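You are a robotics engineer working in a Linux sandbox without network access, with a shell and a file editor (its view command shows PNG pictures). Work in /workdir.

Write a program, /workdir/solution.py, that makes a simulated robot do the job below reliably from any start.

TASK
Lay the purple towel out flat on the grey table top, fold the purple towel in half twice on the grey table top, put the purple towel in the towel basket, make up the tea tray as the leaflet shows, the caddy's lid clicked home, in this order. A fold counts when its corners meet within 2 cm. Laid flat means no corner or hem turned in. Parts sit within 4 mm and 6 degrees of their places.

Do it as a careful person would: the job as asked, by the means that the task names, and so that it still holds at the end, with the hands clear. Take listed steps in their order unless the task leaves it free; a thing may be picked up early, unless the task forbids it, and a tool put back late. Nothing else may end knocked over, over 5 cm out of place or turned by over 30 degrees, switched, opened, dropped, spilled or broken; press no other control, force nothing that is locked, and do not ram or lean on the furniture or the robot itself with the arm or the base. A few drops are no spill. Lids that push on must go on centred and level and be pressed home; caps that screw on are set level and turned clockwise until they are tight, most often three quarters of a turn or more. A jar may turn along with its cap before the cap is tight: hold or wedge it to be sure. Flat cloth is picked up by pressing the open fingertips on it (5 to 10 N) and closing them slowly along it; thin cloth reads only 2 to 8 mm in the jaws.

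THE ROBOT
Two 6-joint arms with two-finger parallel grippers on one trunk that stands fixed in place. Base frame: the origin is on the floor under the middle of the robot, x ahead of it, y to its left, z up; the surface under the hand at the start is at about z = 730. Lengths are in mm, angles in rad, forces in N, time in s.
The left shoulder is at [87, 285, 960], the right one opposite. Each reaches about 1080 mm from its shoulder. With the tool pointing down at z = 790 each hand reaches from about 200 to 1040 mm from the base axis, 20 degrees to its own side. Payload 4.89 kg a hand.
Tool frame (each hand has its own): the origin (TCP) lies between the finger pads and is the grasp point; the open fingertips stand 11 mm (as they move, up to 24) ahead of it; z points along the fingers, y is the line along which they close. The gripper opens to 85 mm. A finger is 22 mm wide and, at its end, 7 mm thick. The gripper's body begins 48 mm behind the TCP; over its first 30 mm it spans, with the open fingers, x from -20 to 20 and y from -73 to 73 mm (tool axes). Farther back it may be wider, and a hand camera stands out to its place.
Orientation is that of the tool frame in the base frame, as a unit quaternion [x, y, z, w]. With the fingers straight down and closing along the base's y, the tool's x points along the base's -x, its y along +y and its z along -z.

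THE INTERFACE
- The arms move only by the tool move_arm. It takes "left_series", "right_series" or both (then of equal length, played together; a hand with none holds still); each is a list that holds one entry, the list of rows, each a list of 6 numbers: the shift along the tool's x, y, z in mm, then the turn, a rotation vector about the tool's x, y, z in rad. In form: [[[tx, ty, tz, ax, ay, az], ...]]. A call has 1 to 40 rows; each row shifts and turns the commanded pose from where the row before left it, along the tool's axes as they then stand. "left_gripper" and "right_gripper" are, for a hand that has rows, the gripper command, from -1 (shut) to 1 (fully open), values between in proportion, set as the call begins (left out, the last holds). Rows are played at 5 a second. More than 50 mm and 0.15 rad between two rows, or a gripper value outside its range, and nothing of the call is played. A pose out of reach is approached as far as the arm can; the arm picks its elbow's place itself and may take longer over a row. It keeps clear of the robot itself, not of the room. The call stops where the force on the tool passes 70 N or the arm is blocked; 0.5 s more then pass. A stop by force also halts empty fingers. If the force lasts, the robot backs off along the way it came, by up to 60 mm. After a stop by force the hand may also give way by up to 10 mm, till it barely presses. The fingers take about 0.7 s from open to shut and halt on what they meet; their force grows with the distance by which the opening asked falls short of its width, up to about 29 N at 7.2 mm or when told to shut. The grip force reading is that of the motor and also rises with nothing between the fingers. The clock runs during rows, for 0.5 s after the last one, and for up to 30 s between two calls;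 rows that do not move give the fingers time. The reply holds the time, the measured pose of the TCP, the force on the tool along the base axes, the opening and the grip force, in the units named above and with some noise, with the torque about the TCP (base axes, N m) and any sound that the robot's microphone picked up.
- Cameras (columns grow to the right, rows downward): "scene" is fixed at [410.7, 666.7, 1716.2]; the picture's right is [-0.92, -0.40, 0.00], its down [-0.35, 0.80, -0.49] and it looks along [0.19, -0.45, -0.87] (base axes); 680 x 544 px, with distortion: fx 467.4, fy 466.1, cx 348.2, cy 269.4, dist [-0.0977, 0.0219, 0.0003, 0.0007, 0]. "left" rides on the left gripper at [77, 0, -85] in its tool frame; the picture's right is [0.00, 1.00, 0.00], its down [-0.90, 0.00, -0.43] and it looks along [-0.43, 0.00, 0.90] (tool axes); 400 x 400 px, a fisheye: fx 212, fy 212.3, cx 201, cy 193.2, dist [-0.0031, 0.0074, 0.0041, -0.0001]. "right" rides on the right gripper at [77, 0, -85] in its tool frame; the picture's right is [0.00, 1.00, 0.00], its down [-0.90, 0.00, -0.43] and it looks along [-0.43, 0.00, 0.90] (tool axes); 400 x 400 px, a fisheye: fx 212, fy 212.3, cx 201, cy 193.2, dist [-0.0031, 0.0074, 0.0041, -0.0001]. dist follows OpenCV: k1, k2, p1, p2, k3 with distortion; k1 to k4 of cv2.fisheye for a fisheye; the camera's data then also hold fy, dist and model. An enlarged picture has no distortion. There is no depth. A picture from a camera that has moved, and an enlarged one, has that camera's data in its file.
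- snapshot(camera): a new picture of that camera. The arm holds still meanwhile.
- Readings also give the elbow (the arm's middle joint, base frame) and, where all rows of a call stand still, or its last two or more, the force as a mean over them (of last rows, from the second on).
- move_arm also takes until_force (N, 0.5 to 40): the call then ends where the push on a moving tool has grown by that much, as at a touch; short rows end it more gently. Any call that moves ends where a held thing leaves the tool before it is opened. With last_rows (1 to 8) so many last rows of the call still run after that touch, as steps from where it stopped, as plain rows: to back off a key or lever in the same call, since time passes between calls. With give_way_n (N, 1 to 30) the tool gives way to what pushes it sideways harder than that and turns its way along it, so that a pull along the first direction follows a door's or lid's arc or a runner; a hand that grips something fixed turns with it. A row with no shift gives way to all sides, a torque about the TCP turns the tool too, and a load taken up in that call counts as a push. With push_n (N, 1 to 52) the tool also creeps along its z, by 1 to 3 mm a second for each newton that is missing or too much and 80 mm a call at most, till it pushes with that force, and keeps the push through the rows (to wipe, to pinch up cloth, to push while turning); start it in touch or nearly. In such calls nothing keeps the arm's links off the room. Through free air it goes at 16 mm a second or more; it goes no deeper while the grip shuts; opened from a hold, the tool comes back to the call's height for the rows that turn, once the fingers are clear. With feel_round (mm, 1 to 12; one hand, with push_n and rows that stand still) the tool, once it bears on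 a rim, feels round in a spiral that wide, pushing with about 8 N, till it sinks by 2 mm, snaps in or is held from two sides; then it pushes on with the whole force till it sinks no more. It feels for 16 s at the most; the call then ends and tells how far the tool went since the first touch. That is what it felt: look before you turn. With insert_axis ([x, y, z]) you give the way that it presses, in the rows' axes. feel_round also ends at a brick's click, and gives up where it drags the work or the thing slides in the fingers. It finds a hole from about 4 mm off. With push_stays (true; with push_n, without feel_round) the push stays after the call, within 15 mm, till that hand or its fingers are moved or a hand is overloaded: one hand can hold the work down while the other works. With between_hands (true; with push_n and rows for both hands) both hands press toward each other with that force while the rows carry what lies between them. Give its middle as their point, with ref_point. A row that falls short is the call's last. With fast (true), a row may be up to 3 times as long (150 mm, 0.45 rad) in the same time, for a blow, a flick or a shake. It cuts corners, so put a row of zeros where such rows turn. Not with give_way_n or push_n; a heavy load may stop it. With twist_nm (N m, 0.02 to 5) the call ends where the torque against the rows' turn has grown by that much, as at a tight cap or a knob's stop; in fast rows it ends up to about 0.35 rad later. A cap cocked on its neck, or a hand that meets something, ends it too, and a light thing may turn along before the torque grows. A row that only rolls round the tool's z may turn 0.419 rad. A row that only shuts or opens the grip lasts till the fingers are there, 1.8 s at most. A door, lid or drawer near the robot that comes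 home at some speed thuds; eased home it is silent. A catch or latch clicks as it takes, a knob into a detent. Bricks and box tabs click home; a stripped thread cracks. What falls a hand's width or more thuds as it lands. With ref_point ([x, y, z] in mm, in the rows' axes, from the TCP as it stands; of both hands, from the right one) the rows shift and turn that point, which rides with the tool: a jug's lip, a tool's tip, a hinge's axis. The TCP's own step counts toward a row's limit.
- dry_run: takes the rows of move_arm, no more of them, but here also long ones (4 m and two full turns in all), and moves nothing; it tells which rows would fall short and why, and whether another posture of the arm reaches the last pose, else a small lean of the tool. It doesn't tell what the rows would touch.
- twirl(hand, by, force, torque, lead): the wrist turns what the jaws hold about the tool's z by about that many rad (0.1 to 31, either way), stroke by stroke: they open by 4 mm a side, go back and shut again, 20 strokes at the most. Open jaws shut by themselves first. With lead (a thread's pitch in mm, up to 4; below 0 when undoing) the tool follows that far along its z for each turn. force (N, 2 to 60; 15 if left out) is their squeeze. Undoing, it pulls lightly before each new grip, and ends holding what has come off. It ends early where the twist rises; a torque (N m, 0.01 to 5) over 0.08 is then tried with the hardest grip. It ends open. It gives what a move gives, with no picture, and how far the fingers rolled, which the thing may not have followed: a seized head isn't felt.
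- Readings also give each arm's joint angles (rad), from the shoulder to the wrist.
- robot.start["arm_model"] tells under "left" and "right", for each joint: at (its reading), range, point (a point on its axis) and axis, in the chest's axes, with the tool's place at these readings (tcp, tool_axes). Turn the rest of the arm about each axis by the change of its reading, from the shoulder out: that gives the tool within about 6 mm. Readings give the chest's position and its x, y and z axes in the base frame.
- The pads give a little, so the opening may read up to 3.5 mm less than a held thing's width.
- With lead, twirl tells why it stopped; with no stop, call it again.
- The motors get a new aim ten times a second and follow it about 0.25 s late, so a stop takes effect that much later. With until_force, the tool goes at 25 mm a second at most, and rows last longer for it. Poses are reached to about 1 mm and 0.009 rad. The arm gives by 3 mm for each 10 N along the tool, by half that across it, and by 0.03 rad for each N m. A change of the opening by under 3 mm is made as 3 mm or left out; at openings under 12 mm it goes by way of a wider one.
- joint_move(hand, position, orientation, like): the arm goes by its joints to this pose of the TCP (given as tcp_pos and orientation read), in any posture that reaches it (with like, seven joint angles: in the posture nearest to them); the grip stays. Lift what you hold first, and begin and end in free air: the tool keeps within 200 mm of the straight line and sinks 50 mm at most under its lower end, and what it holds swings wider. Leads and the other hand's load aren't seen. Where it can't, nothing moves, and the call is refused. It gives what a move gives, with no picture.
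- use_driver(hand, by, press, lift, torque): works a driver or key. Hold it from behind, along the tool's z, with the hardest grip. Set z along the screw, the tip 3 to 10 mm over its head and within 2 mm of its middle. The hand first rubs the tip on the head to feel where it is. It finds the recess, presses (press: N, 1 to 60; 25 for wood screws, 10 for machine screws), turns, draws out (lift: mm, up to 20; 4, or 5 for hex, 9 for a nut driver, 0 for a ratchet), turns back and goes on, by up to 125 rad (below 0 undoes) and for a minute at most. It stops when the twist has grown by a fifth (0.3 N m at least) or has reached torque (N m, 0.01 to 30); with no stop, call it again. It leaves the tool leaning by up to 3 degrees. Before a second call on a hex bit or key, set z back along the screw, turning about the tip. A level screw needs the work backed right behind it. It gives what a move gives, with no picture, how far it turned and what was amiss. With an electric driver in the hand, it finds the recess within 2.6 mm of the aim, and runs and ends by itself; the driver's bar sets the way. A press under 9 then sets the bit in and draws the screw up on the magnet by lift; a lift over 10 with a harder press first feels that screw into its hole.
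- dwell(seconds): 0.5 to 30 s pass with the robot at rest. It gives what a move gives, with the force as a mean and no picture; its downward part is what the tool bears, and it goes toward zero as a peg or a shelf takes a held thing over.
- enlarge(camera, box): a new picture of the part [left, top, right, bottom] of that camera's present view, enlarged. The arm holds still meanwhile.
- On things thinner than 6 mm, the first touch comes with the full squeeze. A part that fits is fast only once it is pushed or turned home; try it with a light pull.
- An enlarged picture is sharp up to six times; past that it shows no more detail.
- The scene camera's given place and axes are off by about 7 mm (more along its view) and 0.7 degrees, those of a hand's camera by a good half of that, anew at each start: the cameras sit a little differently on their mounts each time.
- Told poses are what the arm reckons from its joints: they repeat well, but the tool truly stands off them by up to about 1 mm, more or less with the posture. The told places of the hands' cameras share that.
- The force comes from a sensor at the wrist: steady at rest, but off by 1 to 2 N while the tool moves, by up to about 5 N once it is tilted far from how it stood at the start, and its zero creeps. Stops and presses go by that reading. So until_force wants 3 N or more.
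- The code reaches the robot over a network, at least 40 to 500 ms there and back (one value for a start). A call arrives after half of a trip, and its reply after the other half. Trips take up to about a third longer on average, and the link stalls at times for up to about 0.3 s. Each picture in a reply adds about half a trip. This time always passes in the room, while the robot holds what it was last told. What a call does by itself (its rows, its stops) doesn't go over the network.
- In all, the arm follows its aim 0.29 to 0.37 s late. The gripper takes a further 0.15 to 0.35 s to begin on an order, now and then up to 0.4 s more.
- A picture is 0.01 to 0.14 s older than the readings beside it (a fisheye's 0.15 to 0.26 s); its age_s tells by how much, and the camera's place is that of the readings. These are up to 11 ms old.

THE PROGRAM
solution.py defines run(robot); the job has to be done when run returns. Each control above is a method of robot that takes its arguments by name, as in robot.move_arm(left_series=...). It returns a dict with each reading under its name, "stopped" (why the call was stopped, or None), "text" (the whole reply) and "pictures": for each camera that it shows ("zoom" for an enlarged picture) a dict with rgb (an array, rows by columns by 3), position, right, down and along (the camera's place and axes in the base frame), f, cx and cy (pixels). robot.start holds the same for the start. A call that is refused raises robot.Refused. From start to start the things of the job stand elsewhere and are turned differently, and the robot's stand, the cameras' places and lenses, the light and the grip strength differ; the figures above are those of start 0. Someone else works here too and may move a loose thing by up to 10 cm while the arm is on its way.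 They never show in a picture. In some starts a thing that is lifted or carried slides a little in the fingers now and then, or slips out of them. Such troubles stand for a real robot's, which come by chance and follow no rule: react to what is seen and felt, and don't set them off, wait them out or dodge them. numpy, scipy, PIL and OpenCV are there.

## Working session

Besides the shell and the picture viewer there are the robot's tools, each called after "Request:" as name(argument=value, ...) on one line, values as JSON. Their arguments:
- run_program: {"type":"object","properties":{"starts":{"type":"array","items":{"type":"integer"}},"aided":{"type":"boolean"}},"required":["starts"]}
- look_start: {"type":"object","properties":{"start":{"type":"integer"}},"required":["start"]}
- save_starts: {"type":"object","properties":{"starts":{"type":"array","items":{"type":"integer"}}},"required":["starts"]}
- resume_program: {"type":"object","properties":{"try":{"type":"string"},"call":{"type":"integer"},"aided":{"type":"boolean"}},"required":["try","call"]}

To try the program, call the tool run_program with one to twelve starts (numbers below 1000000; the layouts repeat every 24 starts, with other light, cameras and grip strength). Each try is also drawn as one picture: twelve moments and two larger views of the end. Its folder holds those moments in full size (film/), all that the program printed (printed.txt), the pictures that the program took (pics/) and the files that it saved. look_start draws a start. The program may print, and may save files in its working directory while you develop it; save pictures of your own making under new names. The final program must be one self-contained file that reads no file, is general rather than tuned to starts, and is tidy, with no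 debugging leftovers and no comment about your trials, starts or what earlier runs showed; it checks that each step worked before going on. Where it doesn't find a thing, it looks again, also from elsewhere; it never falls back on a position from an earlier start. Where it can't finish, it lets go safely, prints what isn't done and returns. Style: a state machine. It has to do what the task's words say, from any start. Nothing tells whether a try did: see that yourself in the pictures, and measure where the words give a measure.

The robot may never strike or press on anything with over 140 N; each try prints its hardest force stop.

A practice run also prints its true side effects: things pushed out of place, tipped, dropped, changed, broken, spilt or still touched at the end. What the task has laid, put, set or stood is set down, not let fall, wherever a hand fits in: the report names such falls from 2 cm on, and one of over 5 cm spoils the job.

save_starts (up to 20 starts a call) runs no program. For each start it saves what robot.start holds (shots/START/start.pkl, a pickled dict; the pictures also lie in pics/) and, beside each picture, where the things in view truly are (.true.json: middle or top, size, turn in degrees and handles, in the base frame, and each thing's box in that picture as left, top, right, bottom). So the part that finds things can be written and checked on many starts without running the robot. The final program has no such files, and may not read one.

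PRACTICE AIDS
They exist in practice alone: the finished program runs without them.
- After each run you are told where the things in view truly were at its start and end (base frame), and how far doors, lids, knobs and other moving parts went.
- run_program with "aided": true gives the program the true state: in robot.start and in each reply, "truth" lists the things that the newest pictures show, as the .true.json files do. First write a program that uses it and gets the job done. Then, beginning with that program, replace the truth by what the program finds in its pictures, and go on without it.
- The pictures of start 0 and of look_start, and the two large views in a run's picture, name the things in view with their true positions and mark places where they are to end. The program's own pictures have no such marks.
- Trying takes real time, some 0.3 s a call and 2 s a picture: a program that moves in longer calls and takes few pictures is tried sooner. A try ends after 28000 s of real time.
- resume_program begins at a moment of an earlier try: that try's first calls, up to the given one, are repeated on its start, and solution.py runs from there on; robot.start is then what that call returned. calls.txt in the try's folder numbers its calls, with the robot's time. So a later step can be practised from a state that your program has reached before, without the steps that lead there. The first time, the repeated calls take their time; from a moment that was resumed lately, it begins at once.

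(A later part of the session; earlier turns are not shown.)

```bash
cd /workdir && cat src/a_geometry.py src/a2_view.py
```

```text
"""Fold the purple towel into its basket, then make up the tea tray.

Lengths are in mm and angles in degrees, in the robot's base frame. A tool pose
is [x, y, z, yaw, lean, roll]: with all angles zero the fingers point straight
down and close along y. Lean tips them toward the yawed x, roll toward the yawed y.
"""
from collections import Counter
from dataclasses import dataclass
from itertools import chain, product

import cv2
import numpy as np
from scipy.optimize import least_squares
from scipy.spatial.transform import Rotation

SIDES = ("left", "right")
OTHER = {"left": "right", "right": "left"}
UP = np.array([0.0, 0.0, 1.0])
TOOL_DOWN = np.diag([-1.0, 1.0, -1.0])
CAMERA_ON_TOOL = np.array([77.0, 0.0, -85.0])
FULL_OPEN = 85.0
TABLE_Z = 730.0
TABLE_LENGTH = 1360.0
TABLE_MARGIN = 10.0


class Trouble(Exception):
    """A step did not work and has to be tried afresh."""


class Replan(Trouble):
    """A step has to be planned anew, but what is known of the table still holds."""


# ---------------------------------------------------------------- geometry

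def unit(vector):
    vector = np.asarray(vector, float)
    return vector / max(np.linalg.norm(vector), 1e-9)


def distance(a, b):
    return float(np.linalg.norm(np.asarray(a, float)[:2] - np.asarray(b, float)[:2]))


def heading(angle):
    angle = np.radians(angle)
    return np.stack([np.cos(angle), np.sin(angle)], -1)


def bearing(vector):
    return float(np.degrees(np.arctan2(vector[1], vector[0])))


def wrap(angle, period=360.0):
    return (angle + period / 2) % period - period / 2


def turned(points, angle):
    """Points (x, y or x, y, z) turned about the vertical."""
    points = np.array(points, float)
    cos, sin = heading(angle)
    points[..., :2] = points[..., :2] @ np.array([[cos, sin], [-sin, cos]])
    return points


def at_height(points, z):
    points = np.asarray(points, float)[..., :2]
    return np.concatenate([points, np.broadcast_to(z, points.shape[:-1])[..., None]], -1)


def segment_gap(points, a, b):
    """Distance of points from the line segment a-b, in plan."""
    offsets = np.asarray(points, float)[..., :2] - a[:2]
    along = b[:2] - a[:2]
    share = np.clip(offsets @ along / max(along @ along, 1e-9), 0, 1)
    return np.linalg.norm(offsets - share[..., None] * along, axis=-1)


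def box_gap(points, centre, yaw, half):
    """Distance of points from a rectangle, in plan; negative inside."""
    excess = np.abs(turned(np.asarray(points, float)[..., :2] - centre[:2], -yaw)) - half
    return np.linalg.norm(np.maximum(excess, 0), axis=-1) + np.minimum(excess.max(-1), 0)


def rotation(vector):
    return cv2.Rodrigues(np.array(vector, float))[0]


def tool_axes(pose):
    yaw, lean, roll = np.radians(pose[3:])
    return rotation([0, 0, yaw]) @ rotation([roll, -lean, 0]) @ TOOL_DOWN


def pose_from(position, axes):
    fingers = axes[:, 2]
    tilt = unit(fingers[:2]) * np.arccos(np.clip(-fingers[2], -1, 1))
    upright = rotation([-tilt[1], tilt[0], 0]) @ axes @ TOOL_DOWN
    yaw = bearing(upright[:2, 0])
    return np.array([*position, yaw, *np.degrees(turned(tilt, -yaw))])


def shifted(pose, shift):
    return np.concatenate([pose[:3] + shift, pose[3:]])


def with_height(pose, z):
    return shifted(pose, UP * (z - pose[2]))


def backed_off(pose, length):
    return shifted(pose, -length * tool_axes(pose)[:, 2])


def carried(pose, start, end):
    """A pose moved along with a thing that goes from one place (x, y, z, yaw) to another."""
    turn = end[3] - start[3]
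    return np.array([*(end[:3] + turned(pose[:3] - start[:3], turn)), pose[3] + turn, *pose[4:]])


def local_point(place, offset):
    """A point given in a thing's own frame, in the base frame."""
    return place[:3] + turned(offset, place[3])


def tips_ahead(width):
    """How far the fingertips stand ahead of the TCP at an opening."""
    return float(np.interp(width, [0, 20, 40, 60, 85], [24, 23.5, 21.5, 18, 11]))


def tip_pose(tip, width, yaw, lean=0.0, roll=0.0):
    """The tool pose that puts the middle of the fingertips at a point."""
    return backed_off(np.array([*tip, yaw, lean, roll], float), tips_ahead(width))


def gripper_points(width):
    """Points on the gripper's hull, in tool axes."""
    half, tip = width / 2, tips_ahead(width)
    rows = [(11, half + 1, tip), (11, half + 7, tip), (8, half + 14, tip - 6),
            (11, half + 7, tip - 20), (8, half + 14, tip - 22), (13, half + 14, tip - 40),
            (15, half + 33, tip - 45), (15, (half + 105) / 2, tip - 68), (15, 71, tip - 88),
            (20, 20, -48), (38, 20, -100), (20, 38, -100), (45, 20, -170), (20, 45, -170)]
    points = [(sx * x, sy * y, z) for x, y, z in rows for sx in (-1, 0, 1) for sy in (-1, 1)]
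    camera = [(63, -93), (85, -82), (100, -110), (-31, -83), (-57, -83)]
    return np.array(points + [(x, y, z) for x, z in camera for y in (-19, 0, 19)], float)


# ------------------------------------------------------------------ pictures

# Colours as a range of hue and a least saturation, both taken against the table's grey.
COLOURS = {"purple": (-100, -35, 0.15), "red": (-30, 15, 0.14), "clay": (5, 32, 0.18),
           "copper": (32, 60, 0.22), "warm": (10, 110, 0.16), "yellow": (55, 110, 0.16),
           "green": (120, 205, 0.11)}
# Greys as a greatest saturation; steel takes on some colour from what it mirrors.
GREYS = {"plain": 0.17, "steel": 0.3}


class View:
    """A picture with its camera, corrected for how the camera sits on its mount."""

    def __init__(self, picture, mount=np.zeros(6), grey=None):
        self.picture = picture
        self.rgb = np.asarray(picture["rgb"])
        axes = np.array([picture["right"], picture["down"], picture["along"]], float).T
        self.position = picture["position"] + axes @ mount[:3]
        self.axes = axes @ rotation(np.radians(mount[3:]))
        self.focal = np.array([picture["f"], picture.get("fy", picture["f"])], float)
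        self.middle = np.array([picture["cx"], picture["cy"]], float)
        self.fisheye = picture["dist"] if picture.get("model") == "fisheye" else None
        self.tones = np.log(cv2.GaussianBlur(self.rgb.astype(np.float32), (0, 0), 0.8) + 12)
        self.grey = self._commonest_grey() if grey is None else grey
        self.masks = {}

    def _commonest_grey(self):
        tones = self.tones.reshape(-1, 3)
        tones = tones[tones[:, 1] > np.median(tones[:, 1]) - 0.3]
        tints = -np.diff(tones, axis=1)
        tint = np.array([0.05, 0.09])
        for window in (0.22, 0.12, 0.06, 0.04):
            apart = np.linalg.norm(tints - tint, axis=1)
            near = apart <= max(window, apart.min())
            tint = np.median(tints[near], 0)
        return np.median(tones[near, 1]) + np.array([tint[0], 0, -tint[1]])

    def mask(self, colour):
        """Where the picture has one of COLOURS or GREYS, is "dark", or has "no ..." of these."""
        if colour not in self.masks:
            red, green, blue = np.moveaxis(self.tones - self.grey, -1, 0)
            saturation = np.hypot(red - green, green - blue)
            if colour.startswith("no "):
                found = self.mask(colour[3:]) == 0
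            elif colour == "dark":
                found = green < -0.55
            elif colour in GREYS:
                found = saturation < GREYS[colour]
            else:
                first, last, least = COLOURS[colour]
                hue = np.degrees(np.arctan2(green - blue, red - green))
                found = ((hue - first) % 360 < last - first) & (saturation > least)
            self.masks[colour] = found.astype(np.float32)
        return self.masks[colour]

    def project(self, points):
        local = (np.asarray(points, float) - self.position) @ self.axes
        if self.fisheye is None:
            return local[..., :2] / np.maximum(local[..., 2:], 1e-3) * self.focal + self.middle
        off_axis = np.linalg.norm(local[..., :2], axis=-1, keepdims=True) + 1e-9
        angle = np.arctan2(off_axis, local[..., 2:])
        bent = angle * np.polyval([*self.fisheye[::-1], 1], angle ** 2)
        return local[..., :2] / off_axis * bent * self.focal + self.middle

    def sample(self, image, points):
        """An image's values where points appear in it; zero outside of it."""
        pixels = self.project(points).astype(np.float32).reshape(-1, points.shape[-2], 2)
        image = np.asarray(image, np.float32)
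        values = [cv2.remap(image, pixels[first:first + 30000], None, cv2.INTER_LINEAR)
                  for first in range(0, len(pixels), 30000)]
        return np.concatenate(values).reshape(points.shape[:-1] + image.shape[2:])

    def shows(self, points, margin=2):
        pixels = self.project(points)
        return np.all((pixels > margin) & (pixels < self.rgb.shape[0] - 1 - margin), -1)

    def share(self, colour, points):
        """The share of points that have a colour; zero unless half of them are in view."""
        seen = self.shows(points).sum(-1)
        having = self.sample(self.mask(colour), points).sum(-1)
        return np.where(2 * seen >= points.shape[-2], having / np.maximum(seen, 1), 0)

    def edge_strength(self, points, normals, blur, signed=False):
        """How clearly the picture changes (if signed: brightens) along the normals, up to 1."""
        ahead, behind = points + normals * blur, points - normals * blur
        step = self.sample(self.tones, ahead) - self.sample(self.tones, behind)
        step = step.mean(-1) if signed else np.linalg.norm(step, axis=-1)
        return step / (np.abs(step) + 0.2) * self.shows(ahead) * self.shows(behind)

    def fit(self, shape, place, span, turn_span=0.0, depth_span=4.0):
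        """Move a shape's outline onto the picture's edges, coarse to fine. A place is (x, y, z, yaw).

        Gives the place at its first height, how clear the edges are, and how much
        farther along the line of sight the outline's size says that it is.
        """
        outline = shape.outline
        lift = UP * outline[0, :, 2].mean()
        middle, yaw, depth = place[:3] + lift, place[3], 0.0
        sight = np.linalg.norm(middle - self.position)
        pixel = sight / self.focal[0]
        size = np.linalg.norm(outline[0, :, :2], axis=-1).max()
        step = min(span / 4, 1.2 + size / 100)
        while True:
            turn_step, depth_step = np.degrees(step / size), step * sight / size / 2
            grid = np.meshgrid(ticks(span, step), ticks(span, step))
            middles = middle + at_height(np.stack(grid, -1).reshape(-1, 2), 0.0)
            trials = []
            for turn, deeper in product(yaw + ticks(turn_span, turn_step),
                                        depth + ticks(depth_span, depth_step)):
                points, normals = turned(outline, turn)
                origins = middles + (middles - self.position) * deeper / sight - lift
                scores = self.edge_strength(points + origins[:, None], normals,
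                                            max(step * 0.7, pixel), shape.signed).mean(-1)
                trials.append((scores.max(), tuple(middles[scores.argmax()]), turn, deeper))
            score, middle, yaw, depth = max(trials)
            if step < 0.2:
                break
            span, turn_span, depth_span = step, min(turn_step, turn_span), min(depth_step, depth_span)
            step /= 2.5
        points, normals = turned(outline, yaw)
        points = points + middle + (middle - self.position) * depth / sight - lift
        clutter = self.edge_strength(points, turned(normals, 90), pixel, shape.signed).mean()
        return np.array([*(middle - lift), yaw]), score - clutter, depth

    def find(self, shape, centre, radius, count=1):
        """The best places of a shape round a point (x, y, z of its foot), with their scores."""
        grid = np.meshgrid(*[ticks(radius, shape.spacing)] * 2)
        spots = centre[:3] + at_height(np.stack(grid, -1).reshape(-1, 2), 0.0)
        spots = spots[self.shows(spots + UP * shape.outline[0, :, 2].mean())]
        found = []
        for yaw in np.arange(0, shape.period or 1, shape.turn_step or 1):
            left, merit = spots, np.ones(len(spots))
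            for colour, points, least in shape.patches:
                if len(left):
                    share = self.share(colour, turned(points, yaw) + left[:, None])
                    left, merit = left[share >= least], (merit * np.minimum(share / least, 1.25))[share >= least]
            if len(left):
                points, normals = turned(shape.outline, yaw)
                merit *= self.edge_strength(points + left[:, None], normals,
                                            shape.spacing * 0.6, shape.signed).mean(-1)
                found += [(value, *spot, yaw) for value, spot in zip(merit, left)]
        found = np.array(sorted(found, reverse=True)).reshape(-1, 5)[:, 1:]
        results = []
        while len(found) and len(results) < count + 2:
            place, score, _ = self.fit(shape, found[0], shape.spacing * 1.2, shape.turn_step)
            results.append((place, score))
            found = found[(np.linalg.norm(found[:, :2] - found[0, :2], axis=1) > shape.spacing * 2.5)
                          | (np.abs(wrap(found[:, 3] - found[0, 3])) > 45)]
        best = []
        for place, score in sorted(results, key=lambda result: -result[1]):
            if score > shape.least_score and all(distance(place, other) > 40 for other, _ in best):
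                best.append((place, score))
        return best[:count]


def ticks(span, step):
    count = np.ceil(span / step - 1e-6)
    return np.linspace(-span, span, int(2 * count + 1))


def circle(radius, z, centre=(0, 0), count=48):
    """An outline: points and the normals at them."""
    normals = at_height(heading(np.arange(count) * 360 / count), 0.0)
    return np.array([normals * radius + [*centre, z], normals])


def rectangle(half, z, centre=(0, 0), spacing=8.0, corner=3.0):
    sides = []
    for quarter in range(4):
        depth, length = half[quarter % 2], half[1 - quarter % 2] - corner
        along = np.linspace(-length, length, int(2 * length / spacing) + 2)
        sides.append(turned([[(depth, y, z) for y in along], [(1, 0, 0)] * len(along)], 90 * quarter))
    outline = joined(*sides)
    outline[0, :, :2] += centre
    return outline


def dark_ring(inner, outer, z, centre):
    inside = circle(inner, z, centre, 24)
    return joined(np.array([inside[0], -inside[1]]), circle(outer, z, centre, 24))


def joined(*outlines):
    return np.concatenate(outlines, 1)


def ring(inner, outer, z, count=24):
    """Points spread evenly over a level ring or disc."""
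    order = np.arange(count)
    radii = np.sqrt(inner ** 2 + (outer ** 2 - inner ** 2) * (order + 0.5) / count)
    return at_height(heading(order * 137.5) * radii[:, None], z)


def line(start, end, count=8):
    return np.linspace(start, end, count, dtype=float)


@dataclass
class Shape:
    """How a thing looks from above: its edges, and patches of (colour, points, least share)."""

    outline: np.ndarray
    patches: list
    signed: bool = False
    least_score: float = 0.25
    spacing: float = 4.0
    period: float = 0.0
    turn_step: float = 0.0
```

```bash
cd /workdir && cat src/a3_things.py src/a4_world.py src/c_survey.py
```

```text
# -------------------------------------------------------------------- things
# Each thing is described in its own frame: the origin is the middle of its foot.

TRAY_HALF = np.array([120.0, 90.0])
TRAY_FLOOR = 8.0
BASKET_HALF = np.array([105.0, 105.0])
TEAPOT_SEAT, CADDY_SEAT, SWEET_SEAT = (-45, 22), (66, 42), (-62, -60)
CUP_SEATS = ((15, -50), (80, -35))
TOWEL_SIDE = 316.0
LEAFLET_WIDTH = 420.0
HANDLE = line((0, -56, 44), (0, -82, 55))
SPOUT = line((-50, 0, 45), (-60, 0, 55), 3)

SHAPES = {
    "teapot": Shape(joined(circle(27.8, 60), circle(31, 60, count=24)),
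                    [("clay", ring(31, 39, 52), 0.55), ("dark", ring(0, 22, 60), 0.5)]),
    "strainer": Shape(joined(circle(23.6, 38), circle(31.2, 38)),
                      [("dark", ring(12, 22, 38), 0.15), ("steel", ring(0, 30, 38), 0.85),
                       ("no dark", ring(25.5, 29.5, 38), 0.6), ("no green", ring(0, 22, 38), 0.7)]),
    "teapot lid": Shape(circle(29, 8),
                        [("clay", ring(0, 25, 10), 0.8), ("no clay", ring(34, 40, 8), 0.7)]),
    "caddy": Shape(joined(circle(22.2, 64.5), circle(24.8, 64.5, count=24)),
                   [("dark", ring(0, 18, 64), 0.8), ("no warm", ring(0, 18, 64), 0.6),
                    ("warm", circle(27.5, 50, count=24)[0], 0.12)]),
    "inner lid": Shape(joined(circle(25, 8), circle(6.3, 17.5, count=24)),
                       [("yellow", ring(0, 4, 16, 8), 0.6), ("steel", ring(12, 22, 8), 0.7)]),
    "outer lid": Shape(circle(28.7, 31),
                       [("warm", ring(0, 25, 31), 0.6), ("copper", ring(0, 26, 31), 0.2),
                        ("no clay", ring(0, 25, 31), 0.6), ("no warm", ring(40, 46, 20), 0.5)]),
    "cup": Shape(joined(circle(24.8, 56), circle(27.5, 56, count=24)),
                 [("green", ring(17, 26, 56), 0.6), ("no warm", circle(27.5, 50, count=24)[0], 0.92)]),
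    "sweet": Shape(rectangle((40, 10), 17, spacing=4),
                   [("yellow", line((-36, 0, 17), (-28, 0, 17), 3), 0.6),
                    ("yellow", line((28, 0, 17), (36, 0, 17), 3), 0.6),
                    ("no yellow", line((-16, 0, 17), (16, 0, 17)), 0.7),
                    ("no yellow", rectangle((54, 25), 10, spacing=20)[0], 0.7)],
                   period=180, turn_step=8),
    "tray": Shape(joined(rectangle(TRAY_HALF, 20, spacing=12),
                         dark_ring(29.2, 33.6, 10, TEAPOT_SEAT), dark_ring(29.8, 34.2, 10, CADDY_SEAT),
                         *[dark_ring(19.2, 23.5, 10, seat) for seat in CUP_SEATS]),
                  [("red", rectangle(TRAY_HALF - 8, 14, spacing=120, corner=25)[0], 0.55),
                   ("red", rectangle(TRAY_HALF - 6, 16, spacing=30)[0], 0.55),
                   ("no red", rectangle(TRAY_HALF + 12, 16, spacing=30)[0], 0.85)],
                  signed=True, least_score=0.2, spacing=8, period=360, turn_step=4),
    "basket": Shape(joined(rectangle(BASKET_HALF, 28, corner=20),
                           rectangle(BASKET_HALF - 4, 28, corner=20)),
                    [("warm", rectangle(BASKET_HALF - 12, 20, spacing=120, corner=15)[0], 0.85),
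                     ("yellow", ring(0, 90, 4), 0.5),
                     ("no warm", rectangle(BASKET_HALF + 14, 20, spacing=30)[0], 0.7)],
                    least_score=0.15, spacing=8, period=90, turn_step=4.5),
}


BRACKETS = joined(rectangle((45.3, 14.9), 2, spacing=4), rectangle((41, 10.9), 2, spacing=4) * [[[1]], [[-1]]])
SHAPES.update({
    "full basket": Shape(SHAPES["basket"].outline,
                         [("purple", ring(0, 60, 20, 8), 0.3),
                          ("warm", rectangle(BASKET_HALF - 6, 24, spacing=30)[0], 0.4),
                          ("no warm", rectangle(BASKET_HALF + 14, 20, spacing=30)[0], 0.7)],
                         least_score=0.12, spacing=8, period=90, turn_step=4.5),
    "large ring": Shape(dark_ring(29.5, 33.9, 2, (0, 0)), [], signed=True),
    "small ring": Shape(dark_ring(19.2, 23.5, 2, (0, 0)), [], signed=True),
    "brackets": Shape(BRACKETS[:, np.abs(BRACKETS[0, :, 0]) > 22], [], signed=True, least_score=0.15),
})


@dataclass
class Build:
    """A part's bulk as upright discs (x, y, radius, height), and how the fingers hold it."""

    discs: list
    tip_z: float
    width: float

    def fills(self, opening):
        return abs(opening - self.width) < min(5.0, 0.6 * self.width)


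BUILDS = {
    "teapot": Build([(0, 0, 45, 52), (0, 0, 32, 60), (-54, 0, 11, 62),
                     (0, -54, 11, 54), (0, -66, 12, 60), (0, -77, 13, 66)], 46, 5.7),
    "strainer": Build([(0, 0, 32, 38)], 34, 62),
    "teapot lid": Build([(0, 0, 29, 14), (0, 0, 9, 29)], 19, 15.6),
    "caddy": Build([(0, 0, 29, 64)], 30, 58),
    "inner lid": Build([(0, 0, 25, 8), (0, 0, 7, 18)], 9, 12.9),
    "outer lid": Build([(0, 0, 29, 31)], 15, 56.7),
    "cup": Build([(0, 0, 28, 56)], 36, 55),
    "sweet": Build([(x, 0, 12.5, 17) for x in (-30, -15, 0, 15, 30)], 9, 20),
}


@dataclass
class Step:
    """A step of the leaflet: what goes where on the tray, how high, and into what."""

    kind: str
    seat: tuple
    z: float
    socket: str
    socket_z: float = TRAY_FLOOR


LEAFLET = [
    Step("teapot", TEAPOT_SEAT, TRAY_FLOOR, "large ring"),
    Step("strainer", TEAPOT_SEAT, 32, "teapot"),
    Step("teapot lid", TEAPOT_SEAT, 63, "strainer", 32),
    Step("caddy", CADDY_SEAT, TRAY_FLOOR, "large ring"),
    Step("inner lid", CADDY_SEAT, 66, "caddy"),
    Step("outer lid", CADDY_SEAT, 58, "inner lid", 66),
    Step("cup", CUP_SEATS[0], TRAY_FLOOR, "small ring"),
    Step("cup", CUP_SEATS[1], TRAY_FLOOR, "small ring"),
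    Step("sweet", SWEET_SEAT, TRAY_FLOOR, "brackets"),
]


def teapot_yaw(view, place):
    """The turn at which handle and spout lie on clay, or None."""
    yaws = np.arange(360.0)
    handle, spout = (view.share("clay", np.array([turned(points, yaw) for yaw in yaws]) + place[:3])
                     for points in (HANDLE, SPOUT))
    best = yaws[np.argmax(handle + 0.4 * spout)]
    weights = handle ** 2 * (np.abs(wrap(yaws - best)) < 25)
    if weights.max() < 0.4:
        return None
    return best + np.average(wrap(yaws - best), weights=weights)


def sweet_yaw(view, place):
    """The turn at which the label's first and densest character lies toward -x."""
    across = np.linspace(-5, 5, 9)
    patch = np.concatenate([line((-20, y, 17), (-12, y, 17)) for y in across])
    light = [view.sample(view.tones, turned(patch, yaw) + place[:3]).mean()
             for yaw in (place[3], place[3] + 180)]
    return place[3] + 180 * int(np.argmin(light))


def spot(view, kind, centre, radius, count=1):
    """Where things of a kind stand round a point: a list of (place, score)."""
    found = []
    for place, score in view.find(SHAPES[kind], centre, radius, count):
        yaw = {"teapot": teapot_yaw, "sweet": sweet_yaw}.get(kind, lambda *_: place[3])(view, place)
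        if yaw is not None:
            found.append((np.array([*place[:3], wrap(yaw)]), score))
    return found


def confirm(view, kind, place, span=8.0, turn_span=0.0):
    """The exact place of a thing that is expected close to a place, or None."""
    shape = SHAPES[kind]
    place, score, _ = view.fit(shape, place, span, turn_span)
    for colour, points, least in shape.patches[:1]:
        if view.share(colour, local_point(place, points)) < 0.7 * least:
            return None
    return place if score > shape.least_score else None


def towel_outline(view, centre, z, tray):
    """The outline of the largest purple patch and whether all of it is in view."""
    axis = ticks(330, 1.5)
    points = at_height(np.stack(np.meshgrid(axis, axis), -1) + centre[:2], z)
    purple = (view.sample(view.mask("purple"), points) > 0.5) & (box_gap(points, tray, tray[3], TRAY_HALF) > 0)
    purple = cv2.morphologyEx(purple.astype(np.uint8), cv2.MORPH_CLOSE, np.ones((5, 5), np.uint8))
    contours, _ = cv2.findContours(purple, cv2.RETR_EXTERNAL, cv2.CHAIN_APPROX_NONE)
    contour = max(contours, key=cv2.contourArea, default=None)
    if contour is None or cv2.contourArea(contour) * 1.5 ** 2 < 60 ** 2:
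        return None, False
    outline = points[contour[:, 0, 1], contour[:, 0, 0]]
    return outline[:, :2], bool(view.shows(outline, 4).all())


def area(outline):
    return cv2.contourArea(outline.astype(np.float32))


def depth_inside(outline, points):
    """How far points lie inside an outline; negative outside."""
    contour = outline.astype(np.float32)
    return np.array([cv2.pointPolygonTest(contour, (float(x), float(y)), True) for x, y in points])


# --------------------------------------------------------------------- world

@dataclass(eq=False)
class Part:
    kind: str
    place: np.ndarray
    step: Step = None

    def discs(self):
        discs = np.array(BUILDS[self.kind].discs, float)
        discs[:, :2] = turned(discs[:, :2], self.place[3]) + self.place[:2]
        discs[:, 3] += self.place[2]
        return discs


def wall_discs(place, half, height):
    points = local_point(place, rectangle(half - 1.5, height, spacing=6, corner=0)[0])
    return np.insert(points, 2, 3.5, axis=1)


class World:
    """Where everything was last seen."""

    def __init__(self):
        self.front = self.left = self.right = None
        self.leaflet = self.tray = self.basket = self.towel = None
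        self.parts = []

    def loose_parts(self):
        return [part for part in self.parts if part.step is None]

    def seated(self, step):
        return next((part for part in self.parts if part.step is step), None)

    def top_parts(self):
        """The seated parts that nothing covers."""
        return list({step.seat: self.seated(step) for step in LEAFLET if self.seated(step)}.values())

    def set_tray(self, place):
        """Note the tray's place; what is seated on it goes along."""
        for part in self.parts:
            if part.step is not None:
                part.place = carried(part.place, self.tray, place)
        self.tray = place

    def seat(self, step):
        return np.array([*local_point(self.tray, (*step.seat, step.z)), self.tray[3]])

    def towel_discs(self):
        low, high = self.towel.min(0), self.towel.max(0)
        grid = np.mgrid[low[0]:high[0]:20, low[1]:high[1]:20].reshape(2, -1).T
        inside = grid[depth_inside(self.towel, grid) > 4]
        return np.array([(x, y, 14, TABLE_Z + 45) for x, y in inside]).reshape(-1, 4)

    def discs(self, without=None):
        """Everything on the table as upright discs (x, y, radius, top), but for a part or the "towel"."""
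        discs = [wall_discs(self.tray, TRAY_HALF, 20), wall_discs(self.basket, BASKET_HALF, 28)]
        discs += [part.discs() for part in self.parts if part is not without]
        if self.towel is not None and without != "towel":
            discs.append(self.towel_discs())
        return np.concatenate(discs)

    def clearance(self, discs, pose, width):
        """The gripper's least gap to the discs, the table and the leaflet; height counts triple."""
        points = pose[:3] + gripper_points(width) @ tool_axes(pose).T
        discs = discs[np.linalg.norm(discs[:, :2] - pose[:2], axis=1) < 260]
        beside = np.linalg.norm(points[:, None, :2] - discs[:, :2], axis=-1) - discs[:, 2]
        gap = np.maximum(beside, 3 * (points[:, None, 2] - discs[:, 3])).min(initial=99)
        return min(gap, 3 * (points[:, 2].min() - TABLE_Z), self.leaflet_gap(points).min(),
                   points[:, 1].min() - self.right + 30)

    def leaflet_gap(self, points):
        """How far points are before or beside the leaflet, which leans back."""
        x, y, z = turned(points - self.leaflet[:3], -self.leaflet[3]).T
        return np.maximum(0.45 * z - x - 4, np.abs(y) - LEAFLET_WIDTH / 2 - 12)

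    def room(self, discs, spots):
        """How much bare table there is round each spot."""
        gaps = (np.linalg.norm(spots[:, None, :2] - discs[:, :2], axis=-1) - discs[:, 2]).min(1)
        x, y = spots[:, 0], spots[:, 1]
        return np.min([gaps, box_gap(spots, self.tray, self.tray[3], TRAY_HALF),
                       box_gap(spots, self.basket, self.basket[3], BASKET_HALF),
                       x - self.front + 18, self.leaflet_gap(at_height(spots, TABLE_Z)),
                       self.left - y + 18, y - self.right + 18], 0)


# -------------------------------------------------------------------- survey

class Surveyor:
    """Finds the table and the things on it with the hands' cameras."""

    ROUND_KINDS = ("cup", "caddy", "outer lid", "teapot lid", "strainer", "inner lid")

    def __init__(self, rig, world):
        self.rig, self.world = rig, world
        self.calibrated = set()

    def find_table(self):
        """Learn the table's grey and find its front and left edges; the rest follows from its size."""
        for side, y in (("right", -180), ("left", 320)):
            self.rig.greys[side] = None
            self.rig.greys[side] = self.rig.look(side, np.array([760, y]), 190, 420).grey
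        for target in ((540, 660), (540, 520), (540, 800), (640, 660), (440, 660)):
            view = self.rig.look("left", np.array(target), 230, 430)
            across = ticks(230, 1.0)
            front = self._edge(view, [line((x, target[1] - 200, TABLE_Z), (x, target[1] - 90, TABLE_Z), 20)
                                      for x in target[0] + across], np.array([1, 0, 0]))
            if front is None:
                continue
            left = self._edge(view, [line((front[0] + 20, y, TABLE_Z), (front[0] + 150, y, TABLE_Z), 20)
                                     for y in target[1] + across], np.array([0, -1, 0]))
            if left is not None:
                self.world.front, self.world.left = front[0] + TABLE_MARGIN, left[1] - TABLE_MARGIN
                self.world.right = left[1] - TABLE_LENGTH + TABLE_MARGIN
                self.rig.arms["right"].right_limit = self.world.right + 30
                return
        raise Trouble("the table's corner was not found")

    @staticmethod
    def _edge(view, lines, inward):
        lines = np.array(lines)
        bare = [view.share("plain", lines + inward * depth) * view.share("no dark", lines + inward * depth)
                for depth in (4, 9, -4, -9)]
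        scores = view.edge_strength(lines, inward, 1.5).mean(-1) * (np.mean(bare[:2], 0) - np.mean(bare[2:], 0))
        return lines[scores.argmax(), 0] if scores.max() > 0.15 else None

    def sweep(self, nudge):
        """Pictures of the whole table, as (hand, picture, target)."""
        world, shots = self.world, []
        for column, y in enumerate(np.linspace(world.left - 140, world.right + 140, 5)):
            side = "left" if y > 0 else "right"
            for depth in (130, 400)[::1 if column % 2 == 0 else -1]:
                target = np.array([world.front + depth, y, TABLE_Z])
                view = self.rig.look(side, target, 215, 420 - abs(nudge), (0, nudge))
                shots.append((side, view.picture, target))
        return shots

    def find_leaflet(self, shots):
        """The middle and turn of the standing leaflet's foot: a long, bright edge at the back."""
        world, found = self.world, []
        views = [self.rig.view(side, picture) for side, picture, _ in shots]
        grid = at_height(np.stack(np.meshgrid(ticks(110, 2), ticks(600, 6), indexing="ij"), -1), TABLE_Z)
        for yaw in ticks(10, 1):
            points = turned(grid, yaw) + [world.front + 510, (world.left + world.right) / 2, 0]
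            edges = sum(view.edge_strength(points, turned((1, 0, 0), yaw), 3, True) for view in views)
            edges = edges / np.maximum(sum(view.shows(points) for view in views), 1)
            scores = cv2.blur(edges, (int(LEAFLET_WIDTH / 6), 1), borderType=cv2.BORDER_CONSTANT)
            found.append((scores.max(), *points.reshape(-1, 3)[scores.argmax()], yaw))
        score, *place = max(found)
        NOTE("leaflet", score, np.array(place))
        return np.array(place) if score > 0.2 else None

    def candidates(self, shots, kinds, z=TABLE_Z):
        """Every likely sighting on the table as (score, kind, place), best first."""
        world, found = self.world, []
        for side, picture, target in shots:
            view = self.rig.view(side, picture)
            for kind in kinds:
                for place, score in spot(view, kind, at_height(target, z), 250, 2):
                    if 0 < place[0] - world.front < 570 and world.right < place[1] < world.left:
                        found.append((score, kind, place))
        return sorted(found, key=lambda sighting: -sighting[0])

    def calibrate(self, side, sightings):
        """Learn how a camera sits on its hand by seeing one part from several sides."""
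        arm = self.rig.arms[side]
        stations = [(0, 0, 0, 875), (90, 40, -60, 875), (150, 20, 50, 875), (-90, 0, 0, 875), (-60, 30, 0, 1040)]

        def poses(place):
            found = []
            for yaw, x, y, z in stations:
                choices = (np.array([*(place[:2] + turned((x + dx, y + dy), yaw)), z, yaw, 0, 0])
                           for dx, dy in ((0, 0), (0, 70), (0, -70), (70, 0), (70, 70), (70, -70)))
                found += [pose for pose in choices if arm.reaches(pose)][:1]
            return found

        ranked = sorted((sighting for sighting in sightings if sighting[0] > 0.45),
                        key=lambda sighting: -len(poses(sighting[2])))
        for _, kind, place in ranked[:3]:
            seen = []
            for pose in poses(place):
                self.rig.make_way(side, pose)
                self.rig.travel({side: pose}, wait=3)
                middle = place[:3] + UP * SHAPES[kind].outline[0, :, 2].mean()
                view = View(self.rig.picture(side, middle, 60).picture)
                fitted, score, depth = view.fit(SHAPES[kind], place, 20, depth_span=12)
                if score > 0.25:
                    point = at_height(fitted, middle[2])
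                    seen.append((view, point + unit(point - view.position) * depth))
            if len(seen) >= 3:
                mount, misfit = self._solve_mount(seen, middle[2])
                if misfit < 3:
                    self.rig.mounts[side] = mount
                    self.calibrated.add(side)
                    return
        raise Trouble(f"the {side} camera could not be calibrated")

    @staticmethod
    def _solve_mount(seen, z):
        def misfits(unknowns):
            mount, point = unknowns[:6], at_height(unknowns[6:], z)
            parts = [mount[:3] / 4.0, mount[3:] / 0.45]
            for view, sighted in seen:
                measured = (sighted - view.position) @ view.axes
                expected = ((point - view.position) @ view.axes - mount[:3]) @ rotation(np.radians(mount[3:]))
                far = np.linalg.norm(expected)
                parts += [(unit(measured) * far - expected) / 0.4, [(np.linalg.norm(measured) / far - 1) / 0.012]]
            return np.concatenate(parts)

        result = least_squares(misfits, [0] * 6 + list(seen[0][1][:2]), loss="soft_l1")
        return result.x[:6], np.abs(result.fun[6:]).max()

    def survey(self):
        """Find the tray, the basket, the towel and all loose parts. Gives the kinds not found."""
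        world, shots = self.world, []
        if world.front is None:
            self.find_table()
        for nudge in (0, 90):
            shots += self.sweep(nudge)
            for side in set(SIDES) - self.calibrated:
                self.calibrate(side, self.candidates(shots, self.ROUND_KINDS))
            missing = self._read(shots)
            if not missing:
                break
        if {"leaflet", "tray", "basket"} & set(missing):
            raise Trouble("not found: " + ", ".join(missing))
        return missing

    def _read(self, shots):
        world = self.world
        world.leaflet = self.find_leaflet(shots)
        if world.leaflet is None:
            return ["leaflet"]
        trays = self.candidates(shots, ["tray"])
        baskets = self.candidates(shots, ["basket"]) or self.candidates(shots, ["full basket"])
        NOTE("trays", [round(t[0], 2) for t in trays], "baskets", [round(t[0], 2) for t in baskets])
        if not (trays and baskets):
            return ["basket" if trays else "tray"]
        if not world.top_parts() or distance(trays[0][2], world.tray) > 8:
            world.set_tray(trays[0][2])
        world.basket = baskets[0][2]
        outlines = [towel_outline(self.rig.view(side, picture), target, TABLE_Z + 8, world.tray)[0]
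                    for side, picture, target in shots]
        world.towel = max((outline for outline in outlines if outline is not None), key=area, default=None)
        world.parts = [part for part in world.parts if part.step is not None]
        wanted = [step.kind for step in LEAFLET if not world.seated(step)]
        for z, on_tray in ((TABLE_Z, False), (TABLE_Z + TRAY_FLOOR, True)):
            for score, kind, place in self.candidates(shots, set(wanted), z):
                if (kind in wanted and score > (0.5 if on_tray else 0.36)
                        and (box_gap(place, world.tray, world.tray[3], TRAY_HALF) < 0) == on_tray
                        and all(distance(place, part.place) > 36 for part in world.parts)):
                    world.parts.append(Part(kind, place))
                    wanted.remove(kind)
        return wanted + ["towel"] * (world.towel is None)

    def measure(self, kind, place):
        """The exact place of the tray or the basket, from a close look."""
        view = self.rig.look(self.rig.nearer(place), place, 170, 310)
        found = confirm(view, kind, place, 12, 3)
        if found is None:
            raise Trouble(f"the {kind} is not where it was")
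        return found

    def check_seat(self, part):
        """See that a part which nothing covers sits in its place; if not, it counts as loose again."""
        seat = self.world.seat(part.step)
        view = self.rig.look(self.rig.nearer(seat), part.place, 115 if part.kind == "teapot" else 80, 250)
        found = confirm(view, part.kind, part.place, 8, 8 * (part.kind == "sweet"))
        KEEP_PART(view, part, part.place, found)
        if found is None:
            self.world.parts.remove(part)
            raise Trouble(f"the {part.kind} is not in its place")
        if part.kind == "teapot":
            found[3] = teapot_yaw(view, found) or found[3]
        askew = abs(wrap(found[3] - seat[3])) if part.kind in UNROUND else 0
        NOTE("check", part.kind, found[:2] - part.place[:2], askew)
        if distance(found, part.place) > 3 or askew > 4.5:
            part.place, part.step = found, None
            raise Replan(f"the {part.kind} sits too far off its place")
```

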